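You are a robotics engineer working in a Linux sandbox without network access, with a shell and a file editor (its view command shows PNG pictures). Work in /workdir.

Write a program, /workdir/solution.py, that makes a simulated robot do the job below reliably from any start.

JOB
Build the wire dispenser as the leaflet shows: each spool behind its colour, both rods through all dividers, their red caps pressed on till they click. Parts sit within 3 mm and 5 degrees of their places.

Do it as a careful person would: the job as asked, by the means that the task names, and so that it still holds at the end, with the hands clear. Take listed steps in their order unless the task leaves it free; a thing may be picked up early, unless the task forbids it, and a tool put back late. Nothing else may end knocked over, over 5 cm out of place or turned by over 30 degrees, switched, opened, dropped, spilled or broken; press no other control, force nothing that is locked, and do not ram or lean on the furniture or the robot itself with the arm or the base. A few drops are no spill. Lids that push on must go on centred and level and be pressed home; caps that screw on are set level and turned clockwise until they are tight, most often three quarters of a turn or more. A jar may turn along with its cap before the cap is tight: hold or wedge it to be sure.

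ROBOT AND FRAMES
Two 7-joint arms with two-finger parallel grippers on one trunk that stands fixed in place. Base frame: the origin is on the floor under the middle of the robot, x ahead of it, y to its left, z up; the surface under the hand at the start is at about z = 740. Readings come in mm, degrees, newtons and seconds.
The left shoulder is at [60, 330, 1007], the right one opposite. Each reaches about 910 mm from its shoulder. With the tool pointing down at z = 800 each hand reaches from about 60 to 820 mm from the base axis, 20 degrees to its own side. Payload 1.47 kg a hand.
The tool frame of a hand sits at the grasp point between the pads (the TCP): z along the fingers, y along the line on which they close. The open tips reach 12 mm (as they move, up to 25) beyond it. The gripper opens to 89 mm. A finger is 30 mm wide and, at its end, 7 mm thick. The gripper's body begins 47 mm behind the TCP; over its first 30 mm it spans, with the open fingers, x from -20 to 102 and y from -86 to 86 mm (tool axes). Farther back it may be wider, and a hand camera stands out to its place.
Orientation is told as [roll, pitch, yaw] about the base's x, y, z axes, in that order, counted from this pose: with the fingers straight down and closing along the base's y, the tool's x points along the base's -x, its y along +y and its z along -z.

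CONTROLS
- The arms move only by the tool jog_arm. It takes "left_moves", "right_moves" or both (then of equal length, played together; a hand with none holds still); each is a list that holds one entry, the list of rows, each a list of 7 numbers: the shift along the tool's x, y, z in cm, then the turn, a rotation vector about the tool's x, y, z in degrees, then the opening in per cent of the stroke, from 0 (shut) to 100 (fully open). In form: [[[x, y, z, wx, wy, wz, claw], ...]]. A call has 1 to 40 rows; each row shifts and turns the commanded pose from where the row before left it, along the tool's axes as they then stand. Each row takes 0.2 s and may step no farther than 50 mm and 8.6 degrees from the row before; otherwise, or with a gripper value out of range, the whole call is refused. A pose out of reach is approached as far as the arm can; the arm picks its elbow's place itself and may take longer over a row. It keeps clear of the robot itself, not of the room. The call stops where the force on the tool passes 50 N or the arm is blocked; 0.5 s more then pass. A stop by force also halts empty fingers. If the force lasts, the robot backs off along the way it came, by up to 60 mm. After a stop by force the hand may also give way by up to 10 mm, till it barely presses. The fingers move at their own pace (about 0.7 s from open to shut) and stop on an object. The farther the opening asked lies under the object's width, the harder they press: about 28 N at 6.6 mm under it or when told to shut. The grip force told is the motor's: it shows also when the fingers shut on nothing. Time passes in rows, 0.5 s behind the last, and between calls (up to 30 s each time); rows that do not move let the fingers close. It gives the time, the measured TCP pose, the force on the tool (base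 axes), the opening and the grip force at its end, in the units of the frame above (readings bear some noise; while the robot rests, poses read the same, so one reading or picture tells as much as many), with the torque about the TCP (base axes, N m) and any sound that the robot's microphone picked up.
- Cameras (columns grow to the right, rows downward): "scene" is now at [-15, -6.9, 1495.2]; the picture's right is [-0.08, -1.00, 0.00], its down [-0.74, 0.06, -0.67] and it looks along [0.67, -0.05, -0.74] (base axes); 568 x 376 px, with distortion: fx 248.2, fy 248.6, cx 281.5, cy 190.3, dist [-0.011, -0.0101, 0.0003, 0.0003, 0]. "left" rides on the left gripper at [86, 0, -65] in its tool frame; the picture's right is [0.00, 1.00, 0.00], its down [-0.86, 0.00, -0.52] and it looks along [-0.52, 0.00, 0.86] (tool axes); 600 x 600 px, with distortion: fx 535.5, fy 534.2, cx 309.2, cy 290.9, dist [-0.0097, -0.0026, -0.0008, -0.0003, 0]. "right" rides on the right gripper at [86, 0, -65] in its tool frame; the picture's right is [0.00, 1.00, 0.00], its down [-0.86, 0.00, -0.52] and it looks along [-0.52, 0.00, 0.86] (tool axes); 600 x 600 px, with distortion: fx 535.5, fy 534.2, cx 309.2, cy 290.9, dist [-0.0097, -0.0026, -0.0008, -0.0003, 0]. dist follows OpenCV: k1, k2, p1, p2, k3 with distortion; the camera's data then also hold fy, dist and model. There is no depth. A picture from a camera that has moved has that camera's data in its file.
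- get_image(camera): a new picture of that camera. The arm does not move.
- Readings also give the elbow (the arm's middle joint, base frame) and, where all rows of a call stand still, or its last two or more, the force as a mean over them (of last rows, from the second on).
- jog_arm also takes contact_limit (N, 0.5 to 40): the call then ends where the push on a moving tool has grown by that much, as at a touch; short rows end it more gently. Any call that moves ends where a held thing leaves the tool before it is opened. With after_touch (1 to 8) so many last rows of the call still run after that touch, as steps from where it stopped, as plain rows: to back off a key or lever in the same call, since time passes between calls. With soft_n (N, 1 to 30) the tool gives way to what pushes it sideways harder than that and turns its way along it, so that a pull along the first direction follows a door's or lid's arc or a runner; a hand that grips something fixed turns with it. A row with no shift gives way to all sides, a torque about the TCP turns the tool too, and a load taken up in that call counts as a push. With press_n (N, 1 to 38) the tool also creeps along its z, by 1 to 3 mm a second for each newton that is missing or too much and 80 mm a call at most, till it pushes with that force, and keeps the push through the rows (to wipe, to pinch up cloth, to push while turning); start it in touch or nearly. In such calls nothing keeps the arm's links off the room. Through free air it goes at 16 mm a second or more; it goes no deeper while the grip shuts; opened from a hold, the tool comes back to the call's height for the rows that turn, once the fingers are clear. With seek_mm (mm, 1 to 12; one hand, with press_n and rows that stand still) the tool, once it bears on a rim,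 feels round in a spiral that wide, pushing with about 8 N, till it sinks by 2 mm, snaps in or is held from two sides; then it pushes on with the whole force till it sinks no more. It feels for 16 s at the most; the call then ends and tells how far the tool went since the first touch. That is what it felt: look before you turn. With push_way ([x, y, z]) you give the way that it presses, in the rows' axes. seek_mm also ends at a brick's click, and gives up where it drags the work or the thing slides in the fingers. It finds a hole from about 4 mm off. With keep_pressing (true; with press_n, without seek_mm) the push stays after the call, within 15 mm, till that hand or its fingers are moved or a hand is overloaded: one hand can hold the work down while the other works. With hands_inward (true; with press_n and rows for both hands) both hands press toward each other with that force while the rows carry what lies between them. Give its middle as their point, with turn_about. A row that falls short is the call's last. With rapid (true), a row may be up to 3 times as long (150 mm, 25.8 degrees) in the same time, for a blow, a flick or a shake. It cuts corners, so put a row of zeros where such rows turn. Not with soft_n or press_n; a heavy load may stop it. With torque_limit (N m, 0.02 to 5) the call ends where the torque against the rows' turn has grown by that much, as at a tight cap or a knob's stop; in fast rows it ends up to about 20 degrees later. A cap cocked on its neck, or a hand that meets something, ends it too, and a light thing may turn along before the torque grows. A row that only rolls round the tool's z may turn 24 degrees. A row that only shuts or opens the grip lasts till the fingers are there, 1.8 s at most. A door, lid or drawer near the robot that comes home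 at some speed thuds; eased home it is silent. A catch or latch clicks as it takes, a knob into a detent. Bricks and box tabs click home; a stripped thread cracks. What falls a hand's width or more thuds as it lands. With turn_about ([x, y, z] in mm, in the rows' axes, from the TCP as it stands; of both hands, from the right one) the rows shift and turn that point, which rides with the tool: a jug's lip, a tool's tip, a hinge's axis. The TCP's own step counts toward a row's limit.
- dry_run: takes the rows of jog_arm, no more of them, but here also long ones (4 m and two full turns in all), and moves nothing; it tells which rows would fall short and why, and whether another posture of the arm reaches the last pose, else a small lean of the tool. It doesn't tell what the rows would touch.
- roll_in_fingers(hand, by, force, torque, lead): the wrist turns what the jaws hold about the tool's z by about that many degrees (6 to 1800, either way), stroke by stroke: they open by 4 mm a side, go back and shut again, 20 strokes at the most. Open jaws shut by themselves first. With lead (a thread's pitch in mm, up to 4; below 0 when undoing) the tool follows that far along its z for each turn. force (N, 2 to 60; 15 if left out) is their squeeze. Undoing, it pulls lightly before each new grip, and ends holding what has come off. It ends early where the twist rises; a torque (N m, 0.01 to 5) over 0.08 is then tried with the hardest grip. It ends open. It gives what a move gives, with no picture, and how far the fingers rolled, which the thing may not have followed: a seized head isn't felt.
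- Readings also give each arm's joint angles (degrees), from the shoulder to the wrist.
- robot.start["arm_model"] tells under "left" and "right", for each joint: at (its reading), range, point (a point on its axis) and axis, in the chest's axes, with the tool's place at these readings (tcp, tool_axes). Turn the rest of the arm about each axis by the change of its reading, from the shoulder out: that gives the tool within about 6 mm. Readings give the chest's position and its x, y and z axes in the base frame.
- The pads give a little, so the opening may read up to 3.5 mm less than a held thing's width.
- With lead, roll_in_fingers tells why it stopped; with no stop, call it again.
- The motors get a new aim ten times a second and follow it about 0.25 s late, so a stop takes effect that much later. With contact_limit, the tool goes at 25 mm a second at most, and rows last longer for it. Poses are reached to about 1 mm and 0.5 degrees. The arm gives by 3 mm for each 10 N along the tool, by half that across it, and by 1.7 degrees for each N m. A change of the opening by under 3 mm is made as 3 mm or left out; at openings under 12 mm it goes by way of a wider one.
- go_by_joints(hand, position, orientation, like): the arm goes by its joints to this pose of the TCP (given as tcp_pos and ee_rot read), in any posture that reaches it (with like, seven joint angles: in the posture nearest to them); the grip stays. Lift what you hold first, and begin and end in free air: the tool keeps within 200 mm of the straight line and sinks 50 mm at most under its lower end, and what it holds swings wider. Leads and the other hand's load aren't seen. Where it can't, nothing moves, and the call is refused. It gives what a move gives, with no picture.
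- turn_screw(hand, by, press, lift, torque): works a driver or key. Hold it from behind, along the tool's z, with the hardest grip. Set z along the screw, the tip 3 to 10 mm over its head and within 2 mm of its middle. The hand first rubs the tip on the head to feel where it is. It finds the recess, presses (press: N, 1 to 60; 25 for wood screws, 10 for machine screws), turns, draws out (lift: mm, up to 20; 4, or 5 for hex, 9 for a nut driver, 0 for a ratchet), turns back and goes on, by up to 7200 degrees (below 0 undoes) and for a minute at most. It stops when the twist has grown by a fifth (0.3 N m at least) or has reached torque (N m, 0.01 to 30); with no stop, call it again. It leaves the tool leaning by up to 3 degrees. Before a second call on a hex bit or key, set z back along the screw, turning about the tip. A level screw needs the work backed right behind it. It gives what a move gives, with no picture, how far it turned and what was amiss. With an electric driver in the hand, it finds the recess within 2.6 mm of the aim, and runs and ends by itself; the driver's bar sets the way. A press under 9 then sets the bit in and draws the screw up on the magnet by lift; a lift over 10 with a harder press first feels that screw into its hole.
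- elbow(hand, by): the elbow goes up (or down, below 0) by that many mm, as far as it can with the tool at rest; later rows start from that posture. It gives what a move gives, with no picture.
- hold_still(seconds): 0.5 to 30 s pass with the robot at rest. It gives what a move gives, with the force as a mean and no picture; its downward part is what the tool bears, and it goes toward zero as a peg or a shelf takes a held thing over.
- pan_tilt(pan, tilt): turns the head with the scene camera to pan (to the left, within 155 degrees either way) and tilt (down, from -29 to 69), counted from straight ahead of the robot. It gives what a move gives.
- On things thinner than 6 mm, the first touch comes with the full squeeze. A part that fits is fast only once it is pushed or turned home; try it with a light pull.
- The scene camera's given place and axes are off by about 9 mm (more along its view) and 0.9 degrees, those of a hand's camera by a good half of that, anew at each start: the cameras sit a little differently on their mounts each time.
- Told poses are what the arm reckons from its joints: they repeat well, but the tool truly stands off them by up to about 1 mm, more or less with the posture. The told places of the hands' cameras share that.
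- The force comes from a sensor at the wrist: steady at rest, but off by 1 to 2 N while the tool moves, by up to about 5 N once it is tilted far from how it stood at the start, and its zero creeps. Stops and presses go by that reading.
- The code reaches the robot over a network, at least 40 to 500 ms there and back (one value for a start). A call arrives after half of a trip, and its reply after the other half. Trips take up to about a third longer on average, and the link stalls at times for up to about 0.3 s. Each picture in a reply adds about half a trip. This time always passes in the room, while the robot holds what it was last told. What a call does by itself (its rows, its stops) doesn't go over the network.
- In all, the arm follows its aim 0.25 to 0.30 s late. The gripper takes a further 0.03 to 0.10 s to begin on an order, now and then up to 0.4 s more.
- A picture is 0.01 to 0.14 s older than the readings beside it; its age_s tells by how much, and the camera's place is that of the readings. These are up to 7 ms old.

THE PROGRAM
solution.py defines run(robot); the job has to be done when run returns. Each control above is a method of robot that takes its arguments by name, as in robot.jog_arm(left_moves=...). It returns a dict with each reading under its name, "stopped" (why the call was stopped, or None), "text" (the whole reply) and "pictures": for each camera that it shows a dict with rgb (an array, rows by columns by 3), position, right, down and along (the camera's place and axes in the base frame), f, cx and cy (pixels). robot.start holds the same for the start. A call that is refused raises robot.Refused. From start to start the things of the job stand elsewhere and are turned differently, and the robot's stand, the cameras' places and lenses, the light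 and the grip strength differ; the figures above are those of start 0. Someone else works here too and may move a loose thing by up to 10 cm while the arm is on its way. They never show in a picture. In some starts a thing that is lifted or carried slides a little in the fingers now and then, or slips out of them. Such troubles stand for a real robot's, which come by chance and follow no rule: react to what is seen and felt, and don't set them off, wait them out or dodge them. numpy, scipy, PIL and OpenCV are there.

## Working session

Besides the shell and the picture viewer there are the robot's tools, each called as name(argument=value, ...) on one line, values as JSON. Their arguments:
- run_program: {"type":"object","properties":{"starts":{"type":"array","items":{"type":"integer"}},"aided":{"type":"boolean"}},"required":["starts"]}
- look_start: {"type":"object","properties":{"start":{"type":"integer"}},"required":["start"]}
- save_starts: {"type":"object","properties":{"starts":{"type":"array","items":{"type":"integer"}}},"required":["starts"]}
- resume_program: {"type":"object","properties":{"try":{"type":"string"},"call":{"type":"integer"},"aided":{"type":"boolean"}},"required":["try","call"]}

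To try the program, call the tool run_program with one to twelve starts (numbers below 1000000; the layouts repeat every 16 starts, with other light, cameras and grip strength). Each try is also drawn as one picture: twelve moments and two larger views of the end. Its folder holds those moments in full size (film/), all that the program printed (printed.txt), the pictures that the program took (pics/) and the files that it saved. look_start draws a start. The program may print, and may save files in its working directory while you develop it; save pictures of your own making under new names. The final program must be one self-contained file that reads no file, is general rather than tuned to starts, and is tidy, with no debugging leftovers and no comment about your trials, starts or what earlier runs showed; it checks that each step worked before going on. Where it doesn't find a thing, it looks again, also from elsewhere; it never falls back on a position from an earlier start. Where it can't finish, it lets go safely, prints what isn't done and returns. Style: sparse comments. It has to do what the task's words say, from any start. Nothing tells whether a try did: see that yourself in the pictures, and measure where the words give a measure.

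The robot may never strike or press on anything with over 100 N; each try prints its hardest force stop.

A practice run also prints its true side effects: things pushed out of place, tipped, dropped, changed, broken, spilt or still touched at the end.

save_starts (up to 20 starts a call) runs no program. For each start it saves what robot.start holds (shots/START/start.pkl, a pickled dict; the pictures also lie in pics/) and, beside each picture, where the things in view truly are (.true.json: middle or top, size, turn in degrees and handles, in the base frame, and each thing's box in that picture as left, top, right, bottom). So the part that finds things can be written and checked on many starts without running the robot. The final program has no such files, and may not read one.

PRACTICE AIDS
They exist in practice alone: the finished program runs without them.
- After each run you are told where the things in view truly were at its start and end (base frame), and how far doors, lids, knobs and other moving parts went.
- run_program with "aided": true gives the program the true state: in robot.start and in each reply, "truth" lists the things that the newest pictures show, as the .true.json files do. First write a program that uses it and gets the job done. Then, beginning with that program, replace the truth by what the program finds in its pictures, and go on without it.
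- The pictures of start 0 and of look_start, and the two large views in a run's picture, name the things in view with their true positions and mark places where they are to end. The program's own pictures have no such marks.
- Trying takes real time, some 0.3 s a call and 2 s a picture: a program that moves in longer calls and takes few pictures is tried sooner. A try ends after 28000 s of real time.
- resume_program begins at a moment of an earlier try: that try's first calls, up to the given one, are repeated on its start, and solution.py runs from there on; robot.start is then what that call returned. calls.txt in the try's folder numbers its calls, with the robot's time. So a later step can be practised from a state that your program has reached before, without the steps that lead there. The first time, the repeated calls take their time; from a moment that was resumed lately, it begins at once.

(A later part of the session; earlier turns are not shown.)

View /workdir/runs/030_start55/film.png

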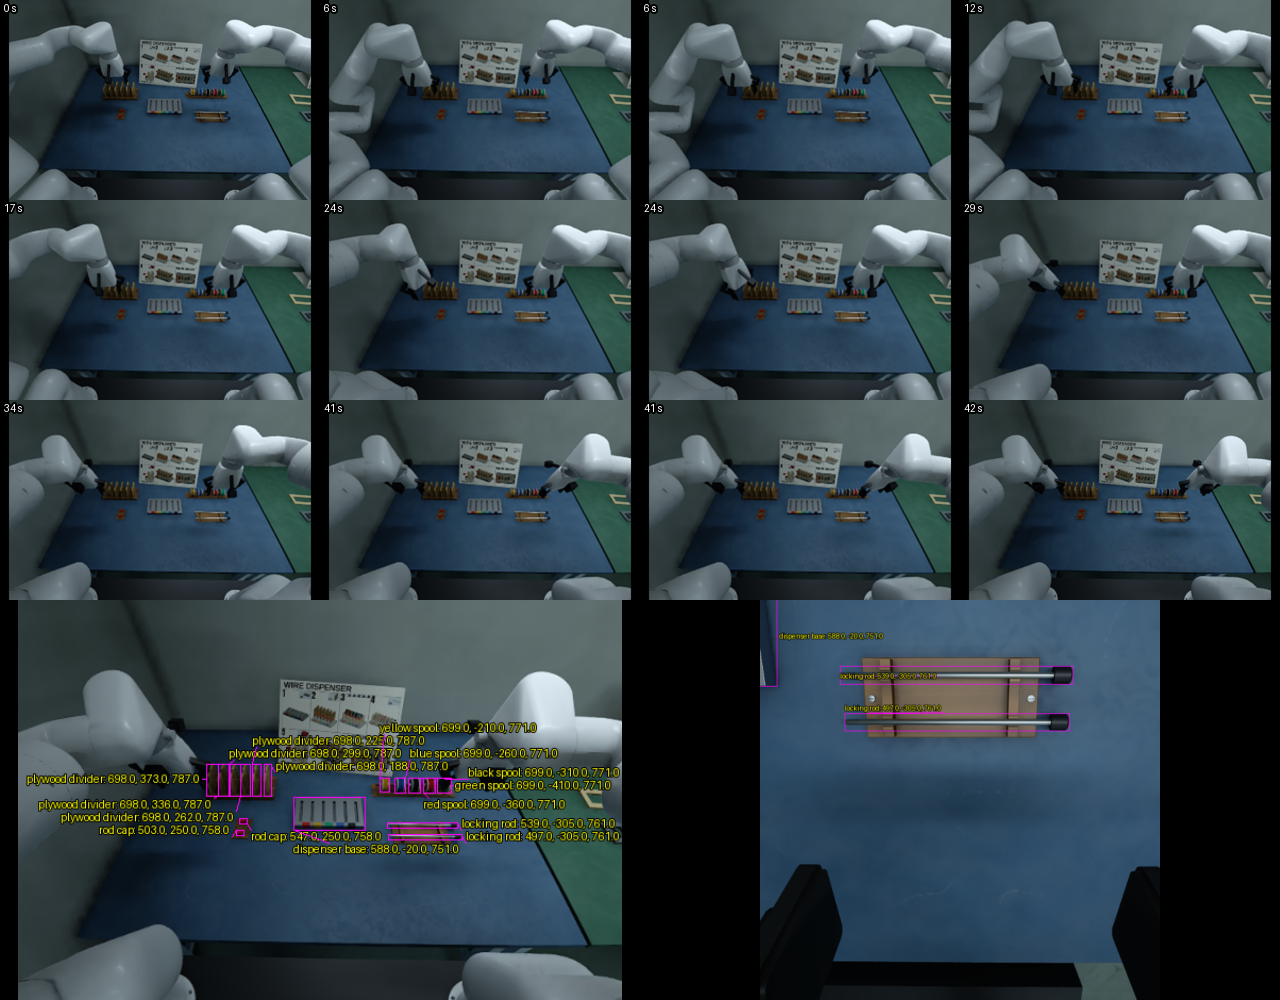

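View /workdir/runs/030_start60/film.png

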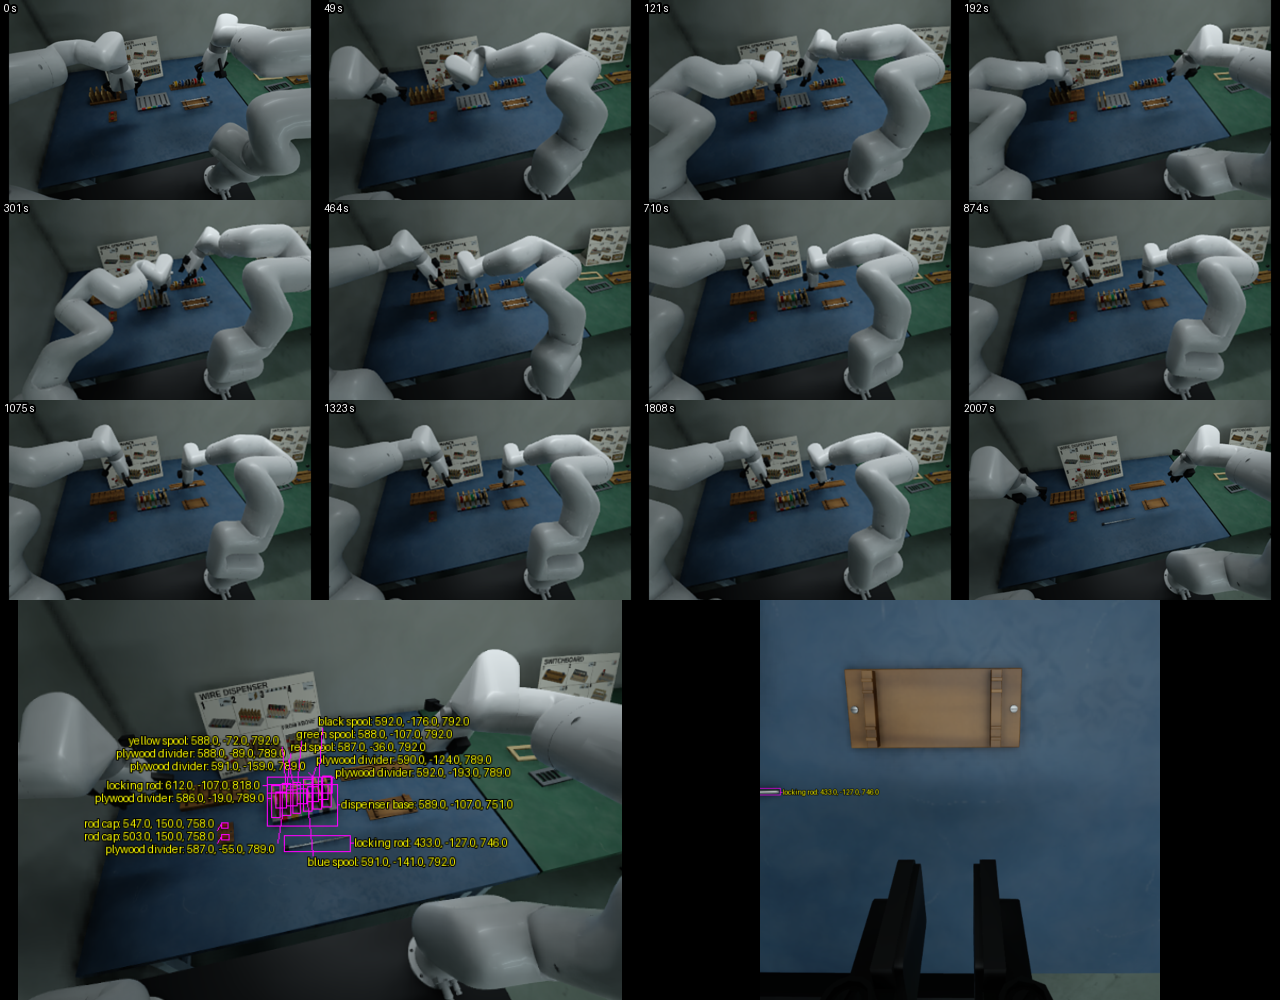

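```bash
cd /workdir && cat src/50_arm.py src/60_bench.py
```

```text
# ---------------------------------------------------------------- arms

class Chain:
    """An arm's kinematics. The robot follows a path with the least joint motion, and so does this."""

    def __init__(self, model, chest):
        self.zero, self.range = np.array(model['at']), np.array(model['range'])
        self.points, self.axes = apply(chest, model['point']), unit(np.array(model['axis'])) @ chest[:3, :3].T
        self.home = chest @ frame(model['tcp'], np.array(model['tool_axes']).T)

    def forward(self, joints):
        turns = Rotation.from_rotvec(self.axes * (joints - self.zero)[:, None], degrees=True).as_matrix()
        T, points, axes = np.eye(4), [], []
        for point, axis, R in zip(self.points, self.axes, turns):
            points.append(apply(T, point))
            axes.append(T[:3, :3] @ axis)
            T = T @ frame(point - R @ point, R)
        pose = T @ self.home
        jacobian = np.vstack([np.radians(np.cross(axes, pose[:3, 3] - points)).T, np.transpose(axes)])
        return pose, points[3], jacobian

    def toward(self, joints, goal):
        for _ in range(3):
            pose, _, jacobian = self.forward(joints)
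            error = np.r_[goal[:3, 3] - pose[:3, 3], offset(goal @ inv(pose))[3:]]
            joints = joints + np.clip(np.linalg.pinv(jacobian) @ error, -25, 25)
        return joints

    def swivel(self, joints, way):
        """Postures with the same tool pose, in small steps of the elbow one way round."""
        pose, last, out = self.forward(joints)[0], None, []
        for _ in range(12):
            spare = np.linalg.svd(self.forward(joints)[2])[2][-1]
            last = spare * (way if last is None else np.sign(spare @ last))
            joints = self.toward(joints + 12 * last, pose)
            out.append(joints)
        return out


class Arm:
    def __init__(self, rig, name):
        self.rig, self.name = rig, name
        self.side = 1 if name == 'left' else -1
        chest = frame(rig.last['chest position'], np.transpose(rig.last['chest axes']))
        self.chain = Chain(rig.last['arm_model'][name], chest)
        self.claw = 0.0 if self.read('grip_force') > 10 else min(self.opening, STROKE)
        self.mount, self.gains = np.eye(4), np.ones(3)
        self.shape = self.held = self.width = None
        self.take_aim(self.pose)

    def read(self, what):
        return self.rig.last[f'{self.name}_{what}']

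    @property
    def pose(self):
        R = Rotation.from_euler('xyz', self.read('ee_rot'), degrees=True).as_matrix()
        return frame(self.read('tcp_pos'), R) @ DOWN

    @property
    def joints(self):
        return np.array(self.read('joint angles'), float)

    @property
    def opening(self):
        return self.read('opening')

    @property
    def force(self):
        return np.array(self.read('ft_force'), float)

    @property
    def flipped(self):
        return self.joints[5] < 0 or abs(self.joints[4]) > 100

    @property
    def load(self):
        return self.pose @ self.held

    def take_aim(self, pose):
        # The yaw is kept unwrapped, on the side of the wrist's end stop where the wrist now is.
        twist, bend, roll = self.joints[4:]
        guess = self.easy_yaw(pose) + self.side * (roll + twist * np.cos(np.radians(bend)))
        self.aim, self.yaw = pose, guess + wrap(heading(pose @ DOWN) - guess)

    def easy_yaw(self, pose):
        """The yaw that leaves the wrist half way between its stops."""
        x, y, _ = apply(pose, (0, 0, -HAND_L)) - self.chain.points[0]
        return 180 + np.degrees(np.arctan2(y, max(x, 100)))

    def reaches(self, pose, slack=0.0):
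        """Whether the arm gets there with its wrist bent down; a straight wrist may flip over."""
        axis = pose[:3, 2]
        way = pose[:3, 3] - HAND_L * axis - self.chain.points[0]
        wrist = way - WRIST_L * unit(way - axis * (way @ axis))
        span = np.linalg.norm(wrist)
        if not 150 < span < 636 - slack:
            return False
        bend = np.arccos((span ** 2 + FOREARM_L ** 2 - UPPER_ARM_L ** 2) / (2 * span * FOREARM_L))
        dip = 0.23 - np.arcsin(wrist[2] / span) + bend
        return -np.sin(dip) * (axis @ unit(wrist * (1, 1, 0))) - np.cos(dip) * axis[2] > 0.15 + slack / 80

    def path(self, goals, step):
        """Poses along straight legs through the goals, and the yaw at the end."""
        poses, yaw0 = [self.aim], self.yaw
        for goal in goals:
            start, yaw1 = poses[-1], yaw0 + wrap(heading(goal @ DOWN) - yaw0)
            if abs(yaw1 - yaw0) > 30:
                yaw1 = self.easy_yaw(goal) + wrap(yaw1 - self.easy_yaw(goal))
            tilt0, tilt1 = (offset(turn(z=-yaw) @ T @ DOWN)[3:] for yaw, T in ((yaw0, start), (yaw1, goal)))
            angle = np.hypot(yaw1 - yaw0, np.linalg.norm(tilt1 - tilt0))
            count = int(max(apart(start, goal) / step, angle / min(8.0, max(2.0, step / 5.2)))) + 1
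            poses += [shift(*(start[:3, 3] * (1 - t) + goal[:3, 3] * t)) @ turn(z=yaw0 * (1 - t) + yaw1 * t)
                      @ turn(*(tilt0 * (1 - t) + tilt1 * t)) @ DOWN for t in np.arange(1, count + 1) / count]
            yaw0 = yaw1
        return poses, yaw0

    def rows(self, path):
        moves = [offset(inv(a) @ b) for a, b in zip(path, path[1:])]
        return [[*map(float, m[:3] / 10), *map(float, m[3:]), float(self.claw / STROKE * 100)] for m in moves]

    def move(self, *goals, opening=None, step=42.0, touch=None, rest=2):
        """Straight legs through the goals. Returns whether the hand got there without a stop."""
        if opening is not None:
            self.claw = opening
        path, self.yaw = self.path(goals, step)
        path += path[-1:] * rest
        rows, limit = self.rows(path), {'contact_limit': touch} if touch else {}
        for first in range(0, len(rows), 40):
            reply = self.rig.call('jog_arm', **{f'{self.name}_moves': [rows[first:first + 40]]}, **limit)
            stopped = reply['stopped'] or 'out of reach' in reply['text']
            if stopped:
                self.resume(path[first:first + 41], "row's line" in reply['text'])
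            self.rig.check_grips()
            if stopped:
                return False
        self.aim = path[-1]
        if goals and np.linalg.norm(self.force) < 3.5:
            if apart(self.aim, self.pose) > 3:
                self.move(rest=4)
            if apart(self.aim, self.pose) > 3:
                log('  SHORT', offset(inv(self.aim) @ self.pose)) #dbg
                self.take_aim(self.pose)
                return False
            self.aim = self.aim @ nudge(0.25 * bool(rest) * offset(inv(self.aim) @ self.pose))
        return True

    def resume(self, path, on_line):
        here = self.pose
        nearest = min(range(1, len(path)), key=lambda i: apart(path[i], here) + apart(path[i - 1], here)
                      - apart(path[i], path[i - 1]) + np.linalg.norm(offset(inv(path[i]) @ here)[3:]))
        a, b = path[nearest - 1], path[nearest]
        if on_line and apart(a, b) > 0.01:
            way = unit(b[:3, 3] - a[:3, 3])
            here = frame(a[:3, 3] + way * (way @ (here[:3, 3] - a[:3, 3])), b[:3, :3])
        self.take_aim(here)

    def go(self, *goals, **options):
        if self.move(*goals, **options):
            return
        if not self.rig.last['stopped'] and apart(self.aim, goals[-1]) <= 8 and self.move(goals[-1], **options):
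            return
        if self.rig.last['stopped']:
            raise Trouble(f'the {self.name} hand met something')
        raise FellShort(f'the {self.name} hand did not get where it was sent')

    def push(self, goal, step, limit):
        """Moves on unless a lasting force over limit is met. A stop may be a mere bump, so it is felt through."""
        way, free = unit(goal[:3, 3] - self.aim[:3, 3]), self.force
        for _ in range(6):
            if self.move(goal, step=step, touch=limit):
                return True
            for _ in range(5):
                force, left = self.force - free, (goal[:3, 3] - self.aim[:3, 3]) @ way
                log('    feel', force.round(1), round(left, 1)) #dbg
                if -force @ way > limit or left < 0.3:
                    return -force @ way <= limit
                aside = np.clip(0.2 * (force - way * (force @ way)), -0.6, 0.6)
                goal = shift(*aside) @ goal
                self.move(shift(*(min(left, 1.2) * way + aside)) @ self.aim, rest=3)
            if (free - self.force) @ way > limit:
                break
        return False

    def grip(self, opening):
        self.move(opening=opening, rest=3)

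    def strain(self, joints, path):
        """How far the elbow would stray, or a joint near its stop, along this path; below 0 is fine."""
        worst = -np.inf
        for pose in path:
            joints = self.chain.toward(joints, pose)
            room = np.minimum(joints - self.chain.range[:, 0], self.chain.range[:, 1] - joints)
            worst = max(worst, self.side * self.chain.forward(joints)[1][1] - ELBOW_OUT[self.name],
                        abs(joints[2]) - 45, -joints[1] - 50, abs(joints[4]) - 80, 4 * (8 - min(room.min(), joints[5])))
        return worst

    def mind_elbow(self, path):
        """Swings the elbow first, if this path would carry it toward the wall or a joint's stop."""
        now = self.strain(self.joints, path)
        if now <= 0:
            return
        swings = [postures[:n + 1] for postures in (self.chain.swivel(self.joints, way) for way in (1, -1))
                  for n in range(len(postures))]
        best, swing = min(((self.strain(s[-1], path) + len(s), s) for s in swings), key=lambda s: s[0])
        log('  elbow', self.name, round(now), '->', round(best), len(swing), swing[-1].round()) #dbg
        if best > now - 3:
            return
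        with contextlib.suppress(Trouble):
            for like in swing[::-3][::-1]:
                self.by_joints(self.aim, like)
        self.take_aim(self.pose)

    def by_joints(self, goal, like):
        angles = Rotation.from_matrix((goal @ DOWN)[:3, :3]).as_euler('xyz', degrees=True)
        self.rig.call('go_by_joints', hand=self.name, position=goal[:3, 3].tolist(), orientation=angles.tolist(),
                      like=[float(angle) for angle in like])
        self.aim = goal

    def travel(self, goal, clear_z=0.0, opening=None):
        """Up to clear_z, across, and down to the goal."""
        up, over = self.aim.copy(), goal.copy()
        up[2, 3], over[2, 3] = max(up[2, 3], clear_z), max(over[2, 3], clear_z)
        if apart(up, self.aim) > 1:
            self.go(up, rest=0)
        across = self.path([over], 40)[0][1:]
        legs = [across[first:first + 7] for first in range(0, len(across), 7)]
        if apart(over, goal) > 1:
            legs[-1].append(goal)
        for leg in legs:
            self.mind_elbow(leg)
            self.go(*leg, opening=opening, rest=2 * (leg is legs[-1]))

    def look(self):
        picture = self.rig.robot.get_image(camera=self.name)['pictures'][self.name]
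        solids = [s for arm in self.rig.arms for s in hand_solid(arm.pose, arm.opening)]
        return View(picture, self.mount, self.gains, solids)

    def viewpoint(self, target, distance, yaw=180.0, slant=0.0, roll=0.0):
        """A tool pose whose camera looks at target; slant 0 is straight down, more looks past the fingers."""
        eye = np.array([86.0, 0, -65]) + distance * np.array([-0.517, 0, 0.856])
        way = unit((np.asarray(target) - self.chain.points[0]) * (1, 1, 0))
        for swing in sorted(range(-44, 45, 4), key=abs):
            R = turn(*(swing * np.cross(way, (0, 0, 1)))) @ turn(z=yaw) @ turn(x=roll) @ tool(0, 31 - slant)
            pose = shift(*(np.asarray(target) - R[:3, :3] @ eye)) @ R
            if self.reaches(pose, 10):
                return pose
        raise OutOfReach(f'the {self.name} hand cannot reach a place to look from')


class Rig:
    def __init__(self, robot):
        self.robot, self.last, self.clicks = robot, robot.start, 0
        self.arms = [Arm(self, 'left'), Arm(self, 'right')]

    def call(self, name, **arguments):
        try:
            self.last = getattr(self.robot, name)(**arguments)
        except self.robot.Refused as refusal:
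            raise Trouble(f'{name} was refused') from refusal
        self.clicks += any(word in str(self.last.get('heard')) for word in ('click', 'snap'))
        return self.last

    def check_grips(self):
        for arm in self.arms:
            if arm.shape and arm.opening < arm.width - 2.5:
                raise Slipped(arm)

    def together(self, goals, step, rest=2):
        """Moves both hands in one call. Returns whether it ran without a stop."""
        count = int(max(apart(arm.aim, goal) for arm, goal in zip(self.arms, goals)) / step) + 1
        moves = {}
        for arm, goal in zip(self.arms, goals):
            way = offset(inv(arm.aim) @ goal)
            path = [arm.aim @ nudge(way * min(n / count, 1)) for n in range(count + rest + 1)]
            moves[f'{arm.name}_moves'] = [arm.rows(path)]
        stopped = self.call('jog_arm', **moves)['stopped']
        for arm, goal in zip(self.arms, goals):
            arm.take_aim(arm.pose if stopped else goal)
        return not stopped


# ---------------------------------------------------------------- the bench: looking, picking, aligning

class Bench:
    def __init__(self, robot):
        self.rig = Rig(robot)
        self.left, self.right = self.rig.arms
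        self.base = shift(600, 0, TABLE_Z + BASE_H)
        self.colours = None
        self.placed = {}
        self.sighted = {}
        self.dropped_at = None

    @property
    def table_z(self):
        return self.base[2, 3] - BASE_H

    @property
    def parts(self):
        return [(BASE, np.eye(4)), *self.placed.values()]

    def other(self, arm):
        return self.right if arm is self.left else self.left

    def clear_z(self, arm):
        """The height at which the hand and its load pass over everything."""
        hang = arm.pose[2, 3] - arm.shape.lowest(arm.load) if arm.shape else 0
        return self.base[2, 3] + TOP + 25 + max(hang, 25)

    def park(self, arm):
        y = arm.side * np.clip(arm.side * self.base[1, 3] + 320, 260, 440)
        spot = shift(460, y, self.table_z + 280) @ tool(180, 15)
        if arm.flipped:
            arm.move(shift(z=max(0, spot[2, 3] - arm.aim[2, 3])) @ arm.aim)
            arm.by_joints(spot, (0, -20, 0, 135, 0, 50, 0))
            arm.take_aim(arm.pose)
        elif apart(arm.aim, spot) > 30:
            arm.travel(spot, self.clear_z(arm))

    def send(self, arm, goal, opening=None):
        """Travels there, with the other hand parked if it is in the way."""
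        if arm.flipped:
            self.park(self.other(arm))
            self.park(arm)
        way = np.linspace(arm.aim[:2, 3], goal[:2, 3], 12)
        if np.linalg.norm(way - self.other(arm).aim[:2, 3], axis=1).min() < 290:
            self.park(self.other(arm))
        arm.travel(goal, self.clear_z(arm), opening)

    def look_at(self, arm, target, distance, yaw=180.0, slant=0.0, roll=0.0):
        with contextlib.suppress(FellShort):
            self.send(arm, arm.viewpoint(target, distance, yaw, slant, roll), None if arm.shape else STROKE)
        return arm.look()

    def wake(self):
        for arm in self.rig.arms:
            arm.travel(frame((460, 260 * arm.side, TABLE_Z + 280), arm.aim[:3, :3]), self.clear_z(arm))
        for arm in self.rig.arms:
            arm.travel(shift(*arm.aim[:3, 3]) @ tool(180, 15), opening=STROKE)

    def free_hand(self, y):
        arm = self.left if y > -30 else self.right
        return self.other(arm) if arm.shape else arm

    def spots(self, first):
        """Places from which the whole table shows, beginning with first."""
        grid = [(x, y) for x in (660, 430) for y in self.base[1, 3] + np.arange(-390, 391, 195)]
        grid.sort(key=lambda spot: np.hypot(*(spot - first[:2])))
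        return [(x, y, self.table_z + 20) for x, y in [first[:2], *grid]]

    def sweep(self, first):
        for spot in self.spots(first):
            with contextlib.suppress(OutOfReach):
                yield self.look_at(self.free_hand(spot[1]), spot, 400)

    def find_base(self):
        for view in self.sweep(self.base[:3, 3]):
            pose = base_in(view, self.base[2, 3], self.parts[1:])
            if pose is not None:
                self.base = level(shift(z=self.base[2, 3] - pose[2, 3]) @ pose)
                log('base found', offset(self.base)) #dbg
                return
        raise Trouble('the base was not found')

    def calibrate(self, arm):
        """Finds how the camera really sits on the hand, from several views of the empty base."""
        views, poses = [], []
        for y, yaw, slant, roll, distance in ((0, 180, 0, 0, 270), (0, 180, 30, 0, 240), (25, 115, 12, 0, 270),
                                              (0, 180, 10, -22, 260), (-25, 245, 12, 0, 270), (-10, 265, 42, 0, 280)):
            view = self.look_at(arm, apply(self.base, (0, y * arm.side, 0)), distance, yaw * arm.side, slant,
                                roll * arm.side)
            pose = base_in(view, self.base[2, 3])
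            if pose is not None:
                views.append(view)
                poses.append(pose)
        result = calibrate(views, poses) if len(views) >= 4 else None
        if result is None:
            raise BaseLost(f'the {arm.name} camera could not be checked against the base')
        arm.mount, self.base = result
        arm.gains = arm.gains * white_gains(views[0], self.base)
        log('mount', arm.name, len(views), offset(arm.mount), 'base', offset(self.base), arm.gains) #dbg

    def register(self, view, solids=()):
        """Moves the view into the base's frame, by the assembly as it shows there."""
        spans, prior = [(4, 1.3), (4, 1.3), FIXED, FIXED, FIXED, (1, 1)], (3, 3, 0.7, 0.15, 0.15, 1)
        pose, share = search(Group(self.parts, (BASE, DIVIDER)), [view], self.base, spans, prior, solids, 1)
        if share < 0.64:
            # The dividers may lean in their slots.
            plate, plate_share = search(Group(self.parts, (BASE,)), [view], self.base, spans, prior, solids, 1)
            log('   plate', offset(inv(self.base) @ plate), round(share, 2), round(plate_share, 2)) #dbg
            if plate_share > 0.8:
                pose, share = plate, plate_share
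        log('   register', offset(inv(self.base) @ pose), round(share, 2)) #dbg
        if share < 0.5:
            raise BaseLost('the base is not where it was')
        self.base = level(shift(z=self.base[2, 3] - pose[2, 3]) @ pose)
        view.move_by(inv(pose))
        return view

    def station(self, arm, target, yaw, slant, distance=290.0):
        """A viewpoint given in the base's frame."""
        return arm.viewpoint(apply(self.base, target), distance, heading(self.base) + yaw, slant)

    def in_assembly(self, point):
        x, y, _ = apply(inv(self.base), point)
        return abs(x) < 66 and abs(y) < 116

    def prepare(self):
        self.wake()
        for arm in (self.right, self.left):
            for attempt in range(4):
                try:
                    if arm is self.right or attempt:
                        self.find_base()
                    self.calibrate(arm)
                    break
                except BaseLost:
                    continue
            else:
                raise Trouble('the cameras could not be checked against the base')
        self.colours = tag_colours(self.view_of(self.left, (0, 0, 0), 260, 180, 15), np.eye(4))
        log('colours', self.colours) #dbg

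    def view_of(self, arm, target, distance, yaw, slant, roll=0.0, solids=()):
        """A view of the assembly, in the base's frame."""
        view = self.look_at(arm, apply(self.base, target), distance, heading(self.base) + yaw, slant, roll)
        return self.register(view, [(self.base @ pose, lo, hi) for pose, lo, hi in solids])

    def watch(self, watcher, station):
        goal = self.station(watcher, *station)
        if apart(watcher.aim, goal) > 12:
            with contextlib.suppress(FellShort):
                watcher.travel(goal, self.clear_z(watcher), STROKE)
        return watcher.look()

    def hold(self, arm, shape, pose, grasp, width):
        """Feels its way to the grasp, shuts, and checks the width of what the fingers met."""
        start, goal, opening = arm.aim, pose @ grasp, arm.claw
        if not arm.move(goal, step=2.5, touch=4):
            if apart(arm.pose, goal) > 3.5:
                arm.go(start, step=10)
                raise Trouble('the fingers met something on the way down')
            arm.go(arm.aim @ shift(z=-1.2))
        arm.grip(0.0)
        if not width - 4 < arm.opening < width + 2:
            arm.grip(opening)
            arm.go(start, step=10)
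            raise Trouble('the fingers did not close on the part')
        arm.shape, arm.held, arm.width = shape, inv(arm.pose) @ pose, arm.opening

    def let_go(self, arm, back=45.0):
        self.dropped_at = apply(arm.load, arm.shape.middle)
        arm.shape = arm.held = None
        arm.grip(min(arm.width + 11, STROKE))
        arm.go(arm.aim @ shift(z=-back), step=12)

    def measure(self, arm, stations, spans, prior, own):
        """Finds how the part sits in the hand, relative to the base."""
        views = [self.watch(self.other(arm), station) for station in stations] + [arm.look() for _ in range(own)]
        views = [self.register(view, arm.shape.solid(arm.load, 4)) for view in views]
        guess, solids = inv(self.base) @ arm.load, solids_of(self.parts)
        pose, share = search(arm.shape, views, guess, spans, prior, solids, 2)
        log('   held', offset(inv(guess) @ pose), 'at', offset(pose), [round(support(arm.shape, [v], pose, solids), 2) for v in views]) #dbg
        keep('measure', views, arm.shape, pose, self.parts) #dbg
        if share < 0.5:
            raise Trouble('the held part is not where it should be')
        arm.held = inv(arm.pose) @ self.base @ pose
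```

```bash
cd /workdir && sed -n 1,290p src/70_job.py
```

```text
# ---------------------------------------------------------------- the steps of the leaflet

JIGGLE = np.array([(0, 0), (0, 0), (1, 0), (-1, 0), (0, 1), (0, -1), (1, 1), (-1, -1), (1, -1), (-1, 1)])


def pusher(end, side):
    """Shut fingers whose edge touches this point of a rod's axis, from the left (1) or the right (-1)."""
    return pinch(np.add(end, (0, 15 * side, -8)), 180 + 90 * side, 0, 0)


def along_axis(pose):
    """The same round part, spun about its axis till its x lies level."""
    return pose @ turn(y=np.degrees(np.arctan2(pose[2, 0], pose[2, 2])))


class Step:
    """One part on its way to its seat, which is given in the base's frame.

    Each kind of part tells how it is gripped (width, point, yaw), where to look for it first (stock), where it
    waits beside its seat (standoff) and from where the other hand watches it (stations).
    """
    least_lean, roll, own_views, sure = 0, 0, 1, 0.55

    def __init__(self, bench, name, seat, hand):
        self.bench, self.name, self.seat = bench, name, seat
        self.arm = getattr(bench, hand)
        self.watcher = bench.other(self.arm)
        self.inspections = None

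    # ---- how a part may lie

    def upright(self, pose):
        pose = level(along_axis(pose))
        return pose @ turn(z=180) if abs(wrap(heading(pose) - heading(self.bench.base))) > 90 else pose

    def lies_well(self, pose):
        return abs(off_vertical(pose[:3, 1]) - 90) < 5 and self.shape.lowest(pose) < self.bench.table_z + 16

    def twins(self, pose):
        """Poses in which the part looks the same."""
        return [along_axis(pose) @ turn(y=spin) @ turn(z=flip) for spin in range(0, 360, 15) for flip in (0, 180)]

    def way_out(self, pose):
        return 0, 0, 40

    def is_placed(self, pose):
        middle = apply(inv(self.bench.base) @ pose, self.shape.middle)
        return any(shape is self.shape and np.linalg.norm(apply(seat, shape.middle) - middle) < 12
                   for shape, seat in self.bench.placed.values())

    # ---- fetching

    def wanted(self, found):
        return True

    def pixels(self, view):
        return colour_classes(view)[self.colour]

    def has_colour(self, view, pose):
        inner = apply(pose, (self.shape.rows[:, 0] + self.shape.middle) / 2)
        return sample(np.float32(self.pixels(view)), view.project(inner)).mean() > 0.5

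    def in_stock(self):
        """Parts of this kind: those sighted before, then whatever a sweep of the table shows."""
        bench = self.bench
        known = bench.sighted.setdefault(self.shape, [])
        views = bench.sweep(apply(bench.base, (*self.stock, 0)))
        while True:
            for found in sorted(known, key=lambda f: apart(f[0], bench.base)):
                if self.wanted(found):
                    known[:] = [other for other in known if other is not found]
                    yield found[0]
            view = next(views, None)
            if view is None:
                return
            known[:] = [found for found in self.detect(view, bench.table_z)
                        if not bench.in_assembly(apply(found[0], self.shape.middle))]
            log('sighted', [(offset(f[0])[[0, 1, 2, 5]].round(1).tolist(), round(f[1], 2), *f[2:]) for f in known]) #dbg

    def candidates(self):
        bench = self.bench
        if bench.dropped_at is not None:
            bench.sighted.clear()
            yield from Rescue(self).finds([(*bench.dropped_at[:2], bench.table_z + 20)])
        yield from self.in_stock()
        yield from Rescue(self).finds(bench.spots(apply(bench.base, (*self.stock, 0))))

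    def grasp_for(self, pose):
        for lean in range(self.least_lean, 33, 2):
            grasp = pinch(self.point, self.yaw, lean, self.width)
            places = pose, self.bench.base @ self.seat
            if all(self.arm.reaches(shift(z=rise) @ at @ grasp, 4) for at in places for rise in (0, 100)):
                return grasp
        raise OutOfReach('the part is out of reach')

    def approach(self, pose):
        """Checks the part from above and again from the hover; returns its pose and those two views."""
        bench, arm = self.bench, self.arm
        at = pose @ self.grasp_for(pose)
        views = [bench.look_at(arm, apply(at, (0, 0, 25)), 230, heading(at @ DOWN), 8, self.roll)]
        pose, share = self.refit(views, pose, 8)
        log('  near', offset(pose), round(share, 2)) #dbg
        if share < 0.55 or not self.recognises(views[0], pose):
            raise Trouble('the part is not where it was seen')
        arm.travel(shift(z=45) @ pose @ self.grasp_for(pose), opening=self.width + 11)
        views.append(arm.look())
        pose, _ = self.refit(views, pose, 3)
        screens = lower_part(pose) if self.shape is DIVIDER else []
        shares = [support(self.shape, [view], pose, screens) for view in views]
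        log('  hover', offset(pose), np.round(shares, 2)) #dbg
        keep('approach', views, self.shape, pose, []) #dbg
        if min(shares) < 0.4:
            raise Trouble('the part is not where it was seen')
        return level(pose), views

    def recognises(self, view, pose):
        return self.has_colour(view, pose)

    def fetch(self):
        for pose in self.candidates():
            try:
                pose, _ = self.approach(self.upright(pose))
                grasp = self.grasp_for(pose)
                self.arm.go(shift(z=38) @ pose @ grasp, step=6, rest=0)
                self.bench.hold(self.arm, self.shape, pose, grasp, self.width)
            except Trouble as trouble: #dbg
                log('  !', trouble); continue #dbg
            except Trouble:
                continue
            self.arm.go(shift(z=18) @ self.arm.aim, step=6, rest=0)
            return
        raise Trouble('the part was not found')

    # ---- putting in

    def at(self, x=0.0, y=0.0, z=0.0, tilt=np.eye(4)):
        """The tool pose that holds the part so far off its seat."""
        return self.bench.base @ self.seat @ shift(x, y, z) @ tilt @ inv(self.arm.held)

    def off_seat(self):
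        return (inv(self.bench.base @ self.seat) @ self.arm.load)[:3, 3]

    def arrive(self):
        """Brings the part to its standoff, once the other hand has seen where the base is now."""
        bench, arm, above = self.bench, self.arm, self.at(*self.standoff)
        above[2, 3] = max(above[2, 3], bench.clear_z(arm))
        bench.send(arm, above)
        bench.register(bench.watch(self.watcher, self.stations[0]), self.shape.solid(arm.load, 4))
        arm.travel(self.at(*self.standoff))

    def withdraw(self):
        way = unit(np.array(self.standoff))
        if np.linalg.norm(np.cross(self.off_seat(), way)) < 10:
            self.arm.move(self.at(*self.standoff), step=3, touch=12)

    def measure(self):
        self.bench.measure(self.arm, self.stations, self.spans, self.prior, self.own_views)

    def seen_near_seat(self, target, angles, middle, spans, prior, shape=None):
        """The part's offset from its seat as seen from these (slant, roll), or None if it is not there."""
        bench, shape, swing = self.bench, shape or self.shape, 20 * (self.inspections % 3 - 1) * self.arm.side
        target, own = apply(self.seat, target), self.shape.solid(self.seat, 3)
        views = [bench.view_of(self.arm, target, 220, 180 + swing, slant, roll, own) for slant, roll in angles]
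        pose, share = search(shape, views, self.seat @ shift(*middle), spans, prior, solids_of(bench.parts), 3)
        log('   seated', offset(inv(self.seat) @ pose), round(share, 2)) #dbg
        keep('seated', views, shape, pose, bench.parts) #dbg
        there = share > self.sure and any(self.recognises(view, pose) for view in views)
        return offset(inv(self.seat) @ pose) if there else None

    def advance(self):
        """Does what is due next. Returns whether the part has been seen in its seat."""
        if not self.arm.shape:
            if self.inspections is not None:
                self.inspections += 1
                off = self.inspect()
                if off is not None:
                    return self.seated(off) or self.mend(off)
            self.fetch()
        self.inspections = 0
        self.arrive()
        self.insert()
        return False

    def mend(self, off):
        """Looks once more; if the part still sits badly, takes it out again."""
        if self.inspections > 1:
            self.bench.sighted.clear()
            if next(Rescue(self).finds([apply(self.bench.base @ self.seat, self.shape.middle)]), None) is None:
                raise Trouble('the part is stuck short of its seat')
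        return False


class DividerStep(Step):
    shape, width, point, yaw, least_lean = DIVIDER, 8, (0, 0, DIVIDER_H - 17), 180, 10
    stock, standoff = (60, 290), (0, 0, SLOT_DEPTH + 24)
    detect, refit = staticmethod(upright_dividers), staticmethod(upright_divider)
    spans, prior = [(4, 2), FIXED, (10, 2), FIXED, (6, 2), FIXED], (4, 1.5, 4, 0.5, 4, 0.7)
    colour, attitudes, holds = 'plywood', attitudes(range(0, 90, 17), 17, np.arange(0, 360, 7.5)), list(divider_holds())

    def __init__(self, bench, slot):
        super().__init__(bench, f'divider {slot + 1}', shift(0, SLOTS[slot], -SLOT_DEPTH), 'left')
        self.stations = [((0, SLOTS[slot], 35), 90, 54, 300)]

    def lies_well(self, pose):
        return off_vertical(pose[:3, 2]) < 6 and super().lies_well(pose)

    def twins(self, pose):
        return [pose, pose @ turn(z=180)]

    def recognises(self, view, pose):
        return True

    def insert(self):
        arm = self.arm
        self.measure()
        for dx, dy in 0.7 * JIGGLE:
            arm.go(self.at(z=SLOT_DEPTH + 6), step=8)
            self.measure()
            arm.go(self.at(dx, dy, SLOT_DEPTH + 2.5), step=1.5)
            log('   entry', self.off_seat()) #dbg
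            if arm.push(self.at(dx, dy, SLOT_DEPTH - 5), 1.2, 7):
                arm.push(self.at(z=-1), 1.5, 5)
            log('   ended', self.off_seat()) #dbg
            if self.off_seat()[2] < 3:
                return self.bench.let_go(arm)
        raise Trouble('the divider does not go into its slot')

    def inspect(self):
        return self.seen_near_seat((0, 0, 60), ((25, -5), (0, 28)), (0, 0, 6),
                                   [FIXED, (1, 1), (8, 2), (2, 2), FIXED, FIXED], (1, 1, 5, 2, 2, 0.5))

    def seated(self, off):
        return np.linalg.norm(off[:3]) < 2.8 and np.linalg.norm(off[3:]) < 4.5


class SpoolStep(Step):
    shape, width, point, yaw, least_lean, sure = SPOOL, 25, (0, 0, 16), 180, 6, 0.72
    stock, standoff = (60, -290), (0, 0, TOP + 42 - AXLE_Z)
    detect, refit = staticmethod(rolling_spools), staticmethod(rolling_spool)
    spans, prior = [(6, 2), FIXED, (8, 2), FIXED, FIXED, FIXED], (4, 1.5, 4, 0.5, 0.01, 0.7)
    attitudes, holds = attitudes(range(0, 91, 15), 15), list(spool_holds())

    def __init__(self, bench, bay):
        self.colour = bench.colours[bay]
        super().__init__(bench, f'the {self.colour} spool', shift(0, BAYS[bay], AXLE_Z), 'right')
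        self.stations = [((0, BAYS[bay], 70), 270, 54, 300)]

    def wanted(self, found):
        return found[2] == self.colour

    def pixels(self, view):
        classes = colour_classes(view)
        flanges = (cv2.dilate(np.uint8(classes[self.colour]), np.ones((17, 17))) > 0) & ~classes['table']
        return classes[self.colour] | flanges

    def recognises(self, view, pose):
        return wire_colour(view, pose) == self.colour

    def widen_bay(self, dy):
        """The spool next door may hold the left divider aslant. The left flange dips in first and pushes it back."""
        def foot_at(y, z, tilt):
            return self.at(0, y, TOP - AXLE_Z + z, turn(x=-tilt) @ shift(0, -12.5, 25))

        self.watcher.go(self.watcher.aim @ shift(z=-60))
        self.arm.go(foot_at(8, 3, 14), step=3)
        log('   tipped', self.off_seat()) #dbg
        if self.arm.push(foot_at(8, -5, 14), 1.2, 3):
            self.arm.push(foot_at(13.2 + dy, -5, 14), 1.2, 3)
            self.arm.move(foot_at(13.2 + dy, -5, 0), step=1.5, touch=4)

    def insert(self):
        arm, bench, rim = self.arm, self.bench, TOP + 25 - AXLE_Z
        self.measure()
        for dy, tipped in ((0, False), (0, True), (1, True), (-1, False), (0, True), (2, True)):
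            arm.go(self.at(z=rim + 4), step=8)
            self.measure()
            start = self.at(z=rim)
            if tipped:
                self.widen_bay(dy)
            else:
                arm.go(self.at(0, dy, rim), step=1.5)
            log('   entry', self.off_seat()) #dbg
            # The fingers are wider than the bay: they stop just over the dividers, and the notches do the rest.
            tips = apply(start, [(x, 0, tip_reach(25)) for x in (-15, 15)])[:, 2].min()
            end = shift(z=bench.base[2, 3] + TOP + 1.0 - tips) @ start
            if arm.push(shift(z=-14) @ start, 1.2, 3):
                arm.move(end, step=2.5, touch=3)
            log('   ended', self.off_seat()) #dbg
```

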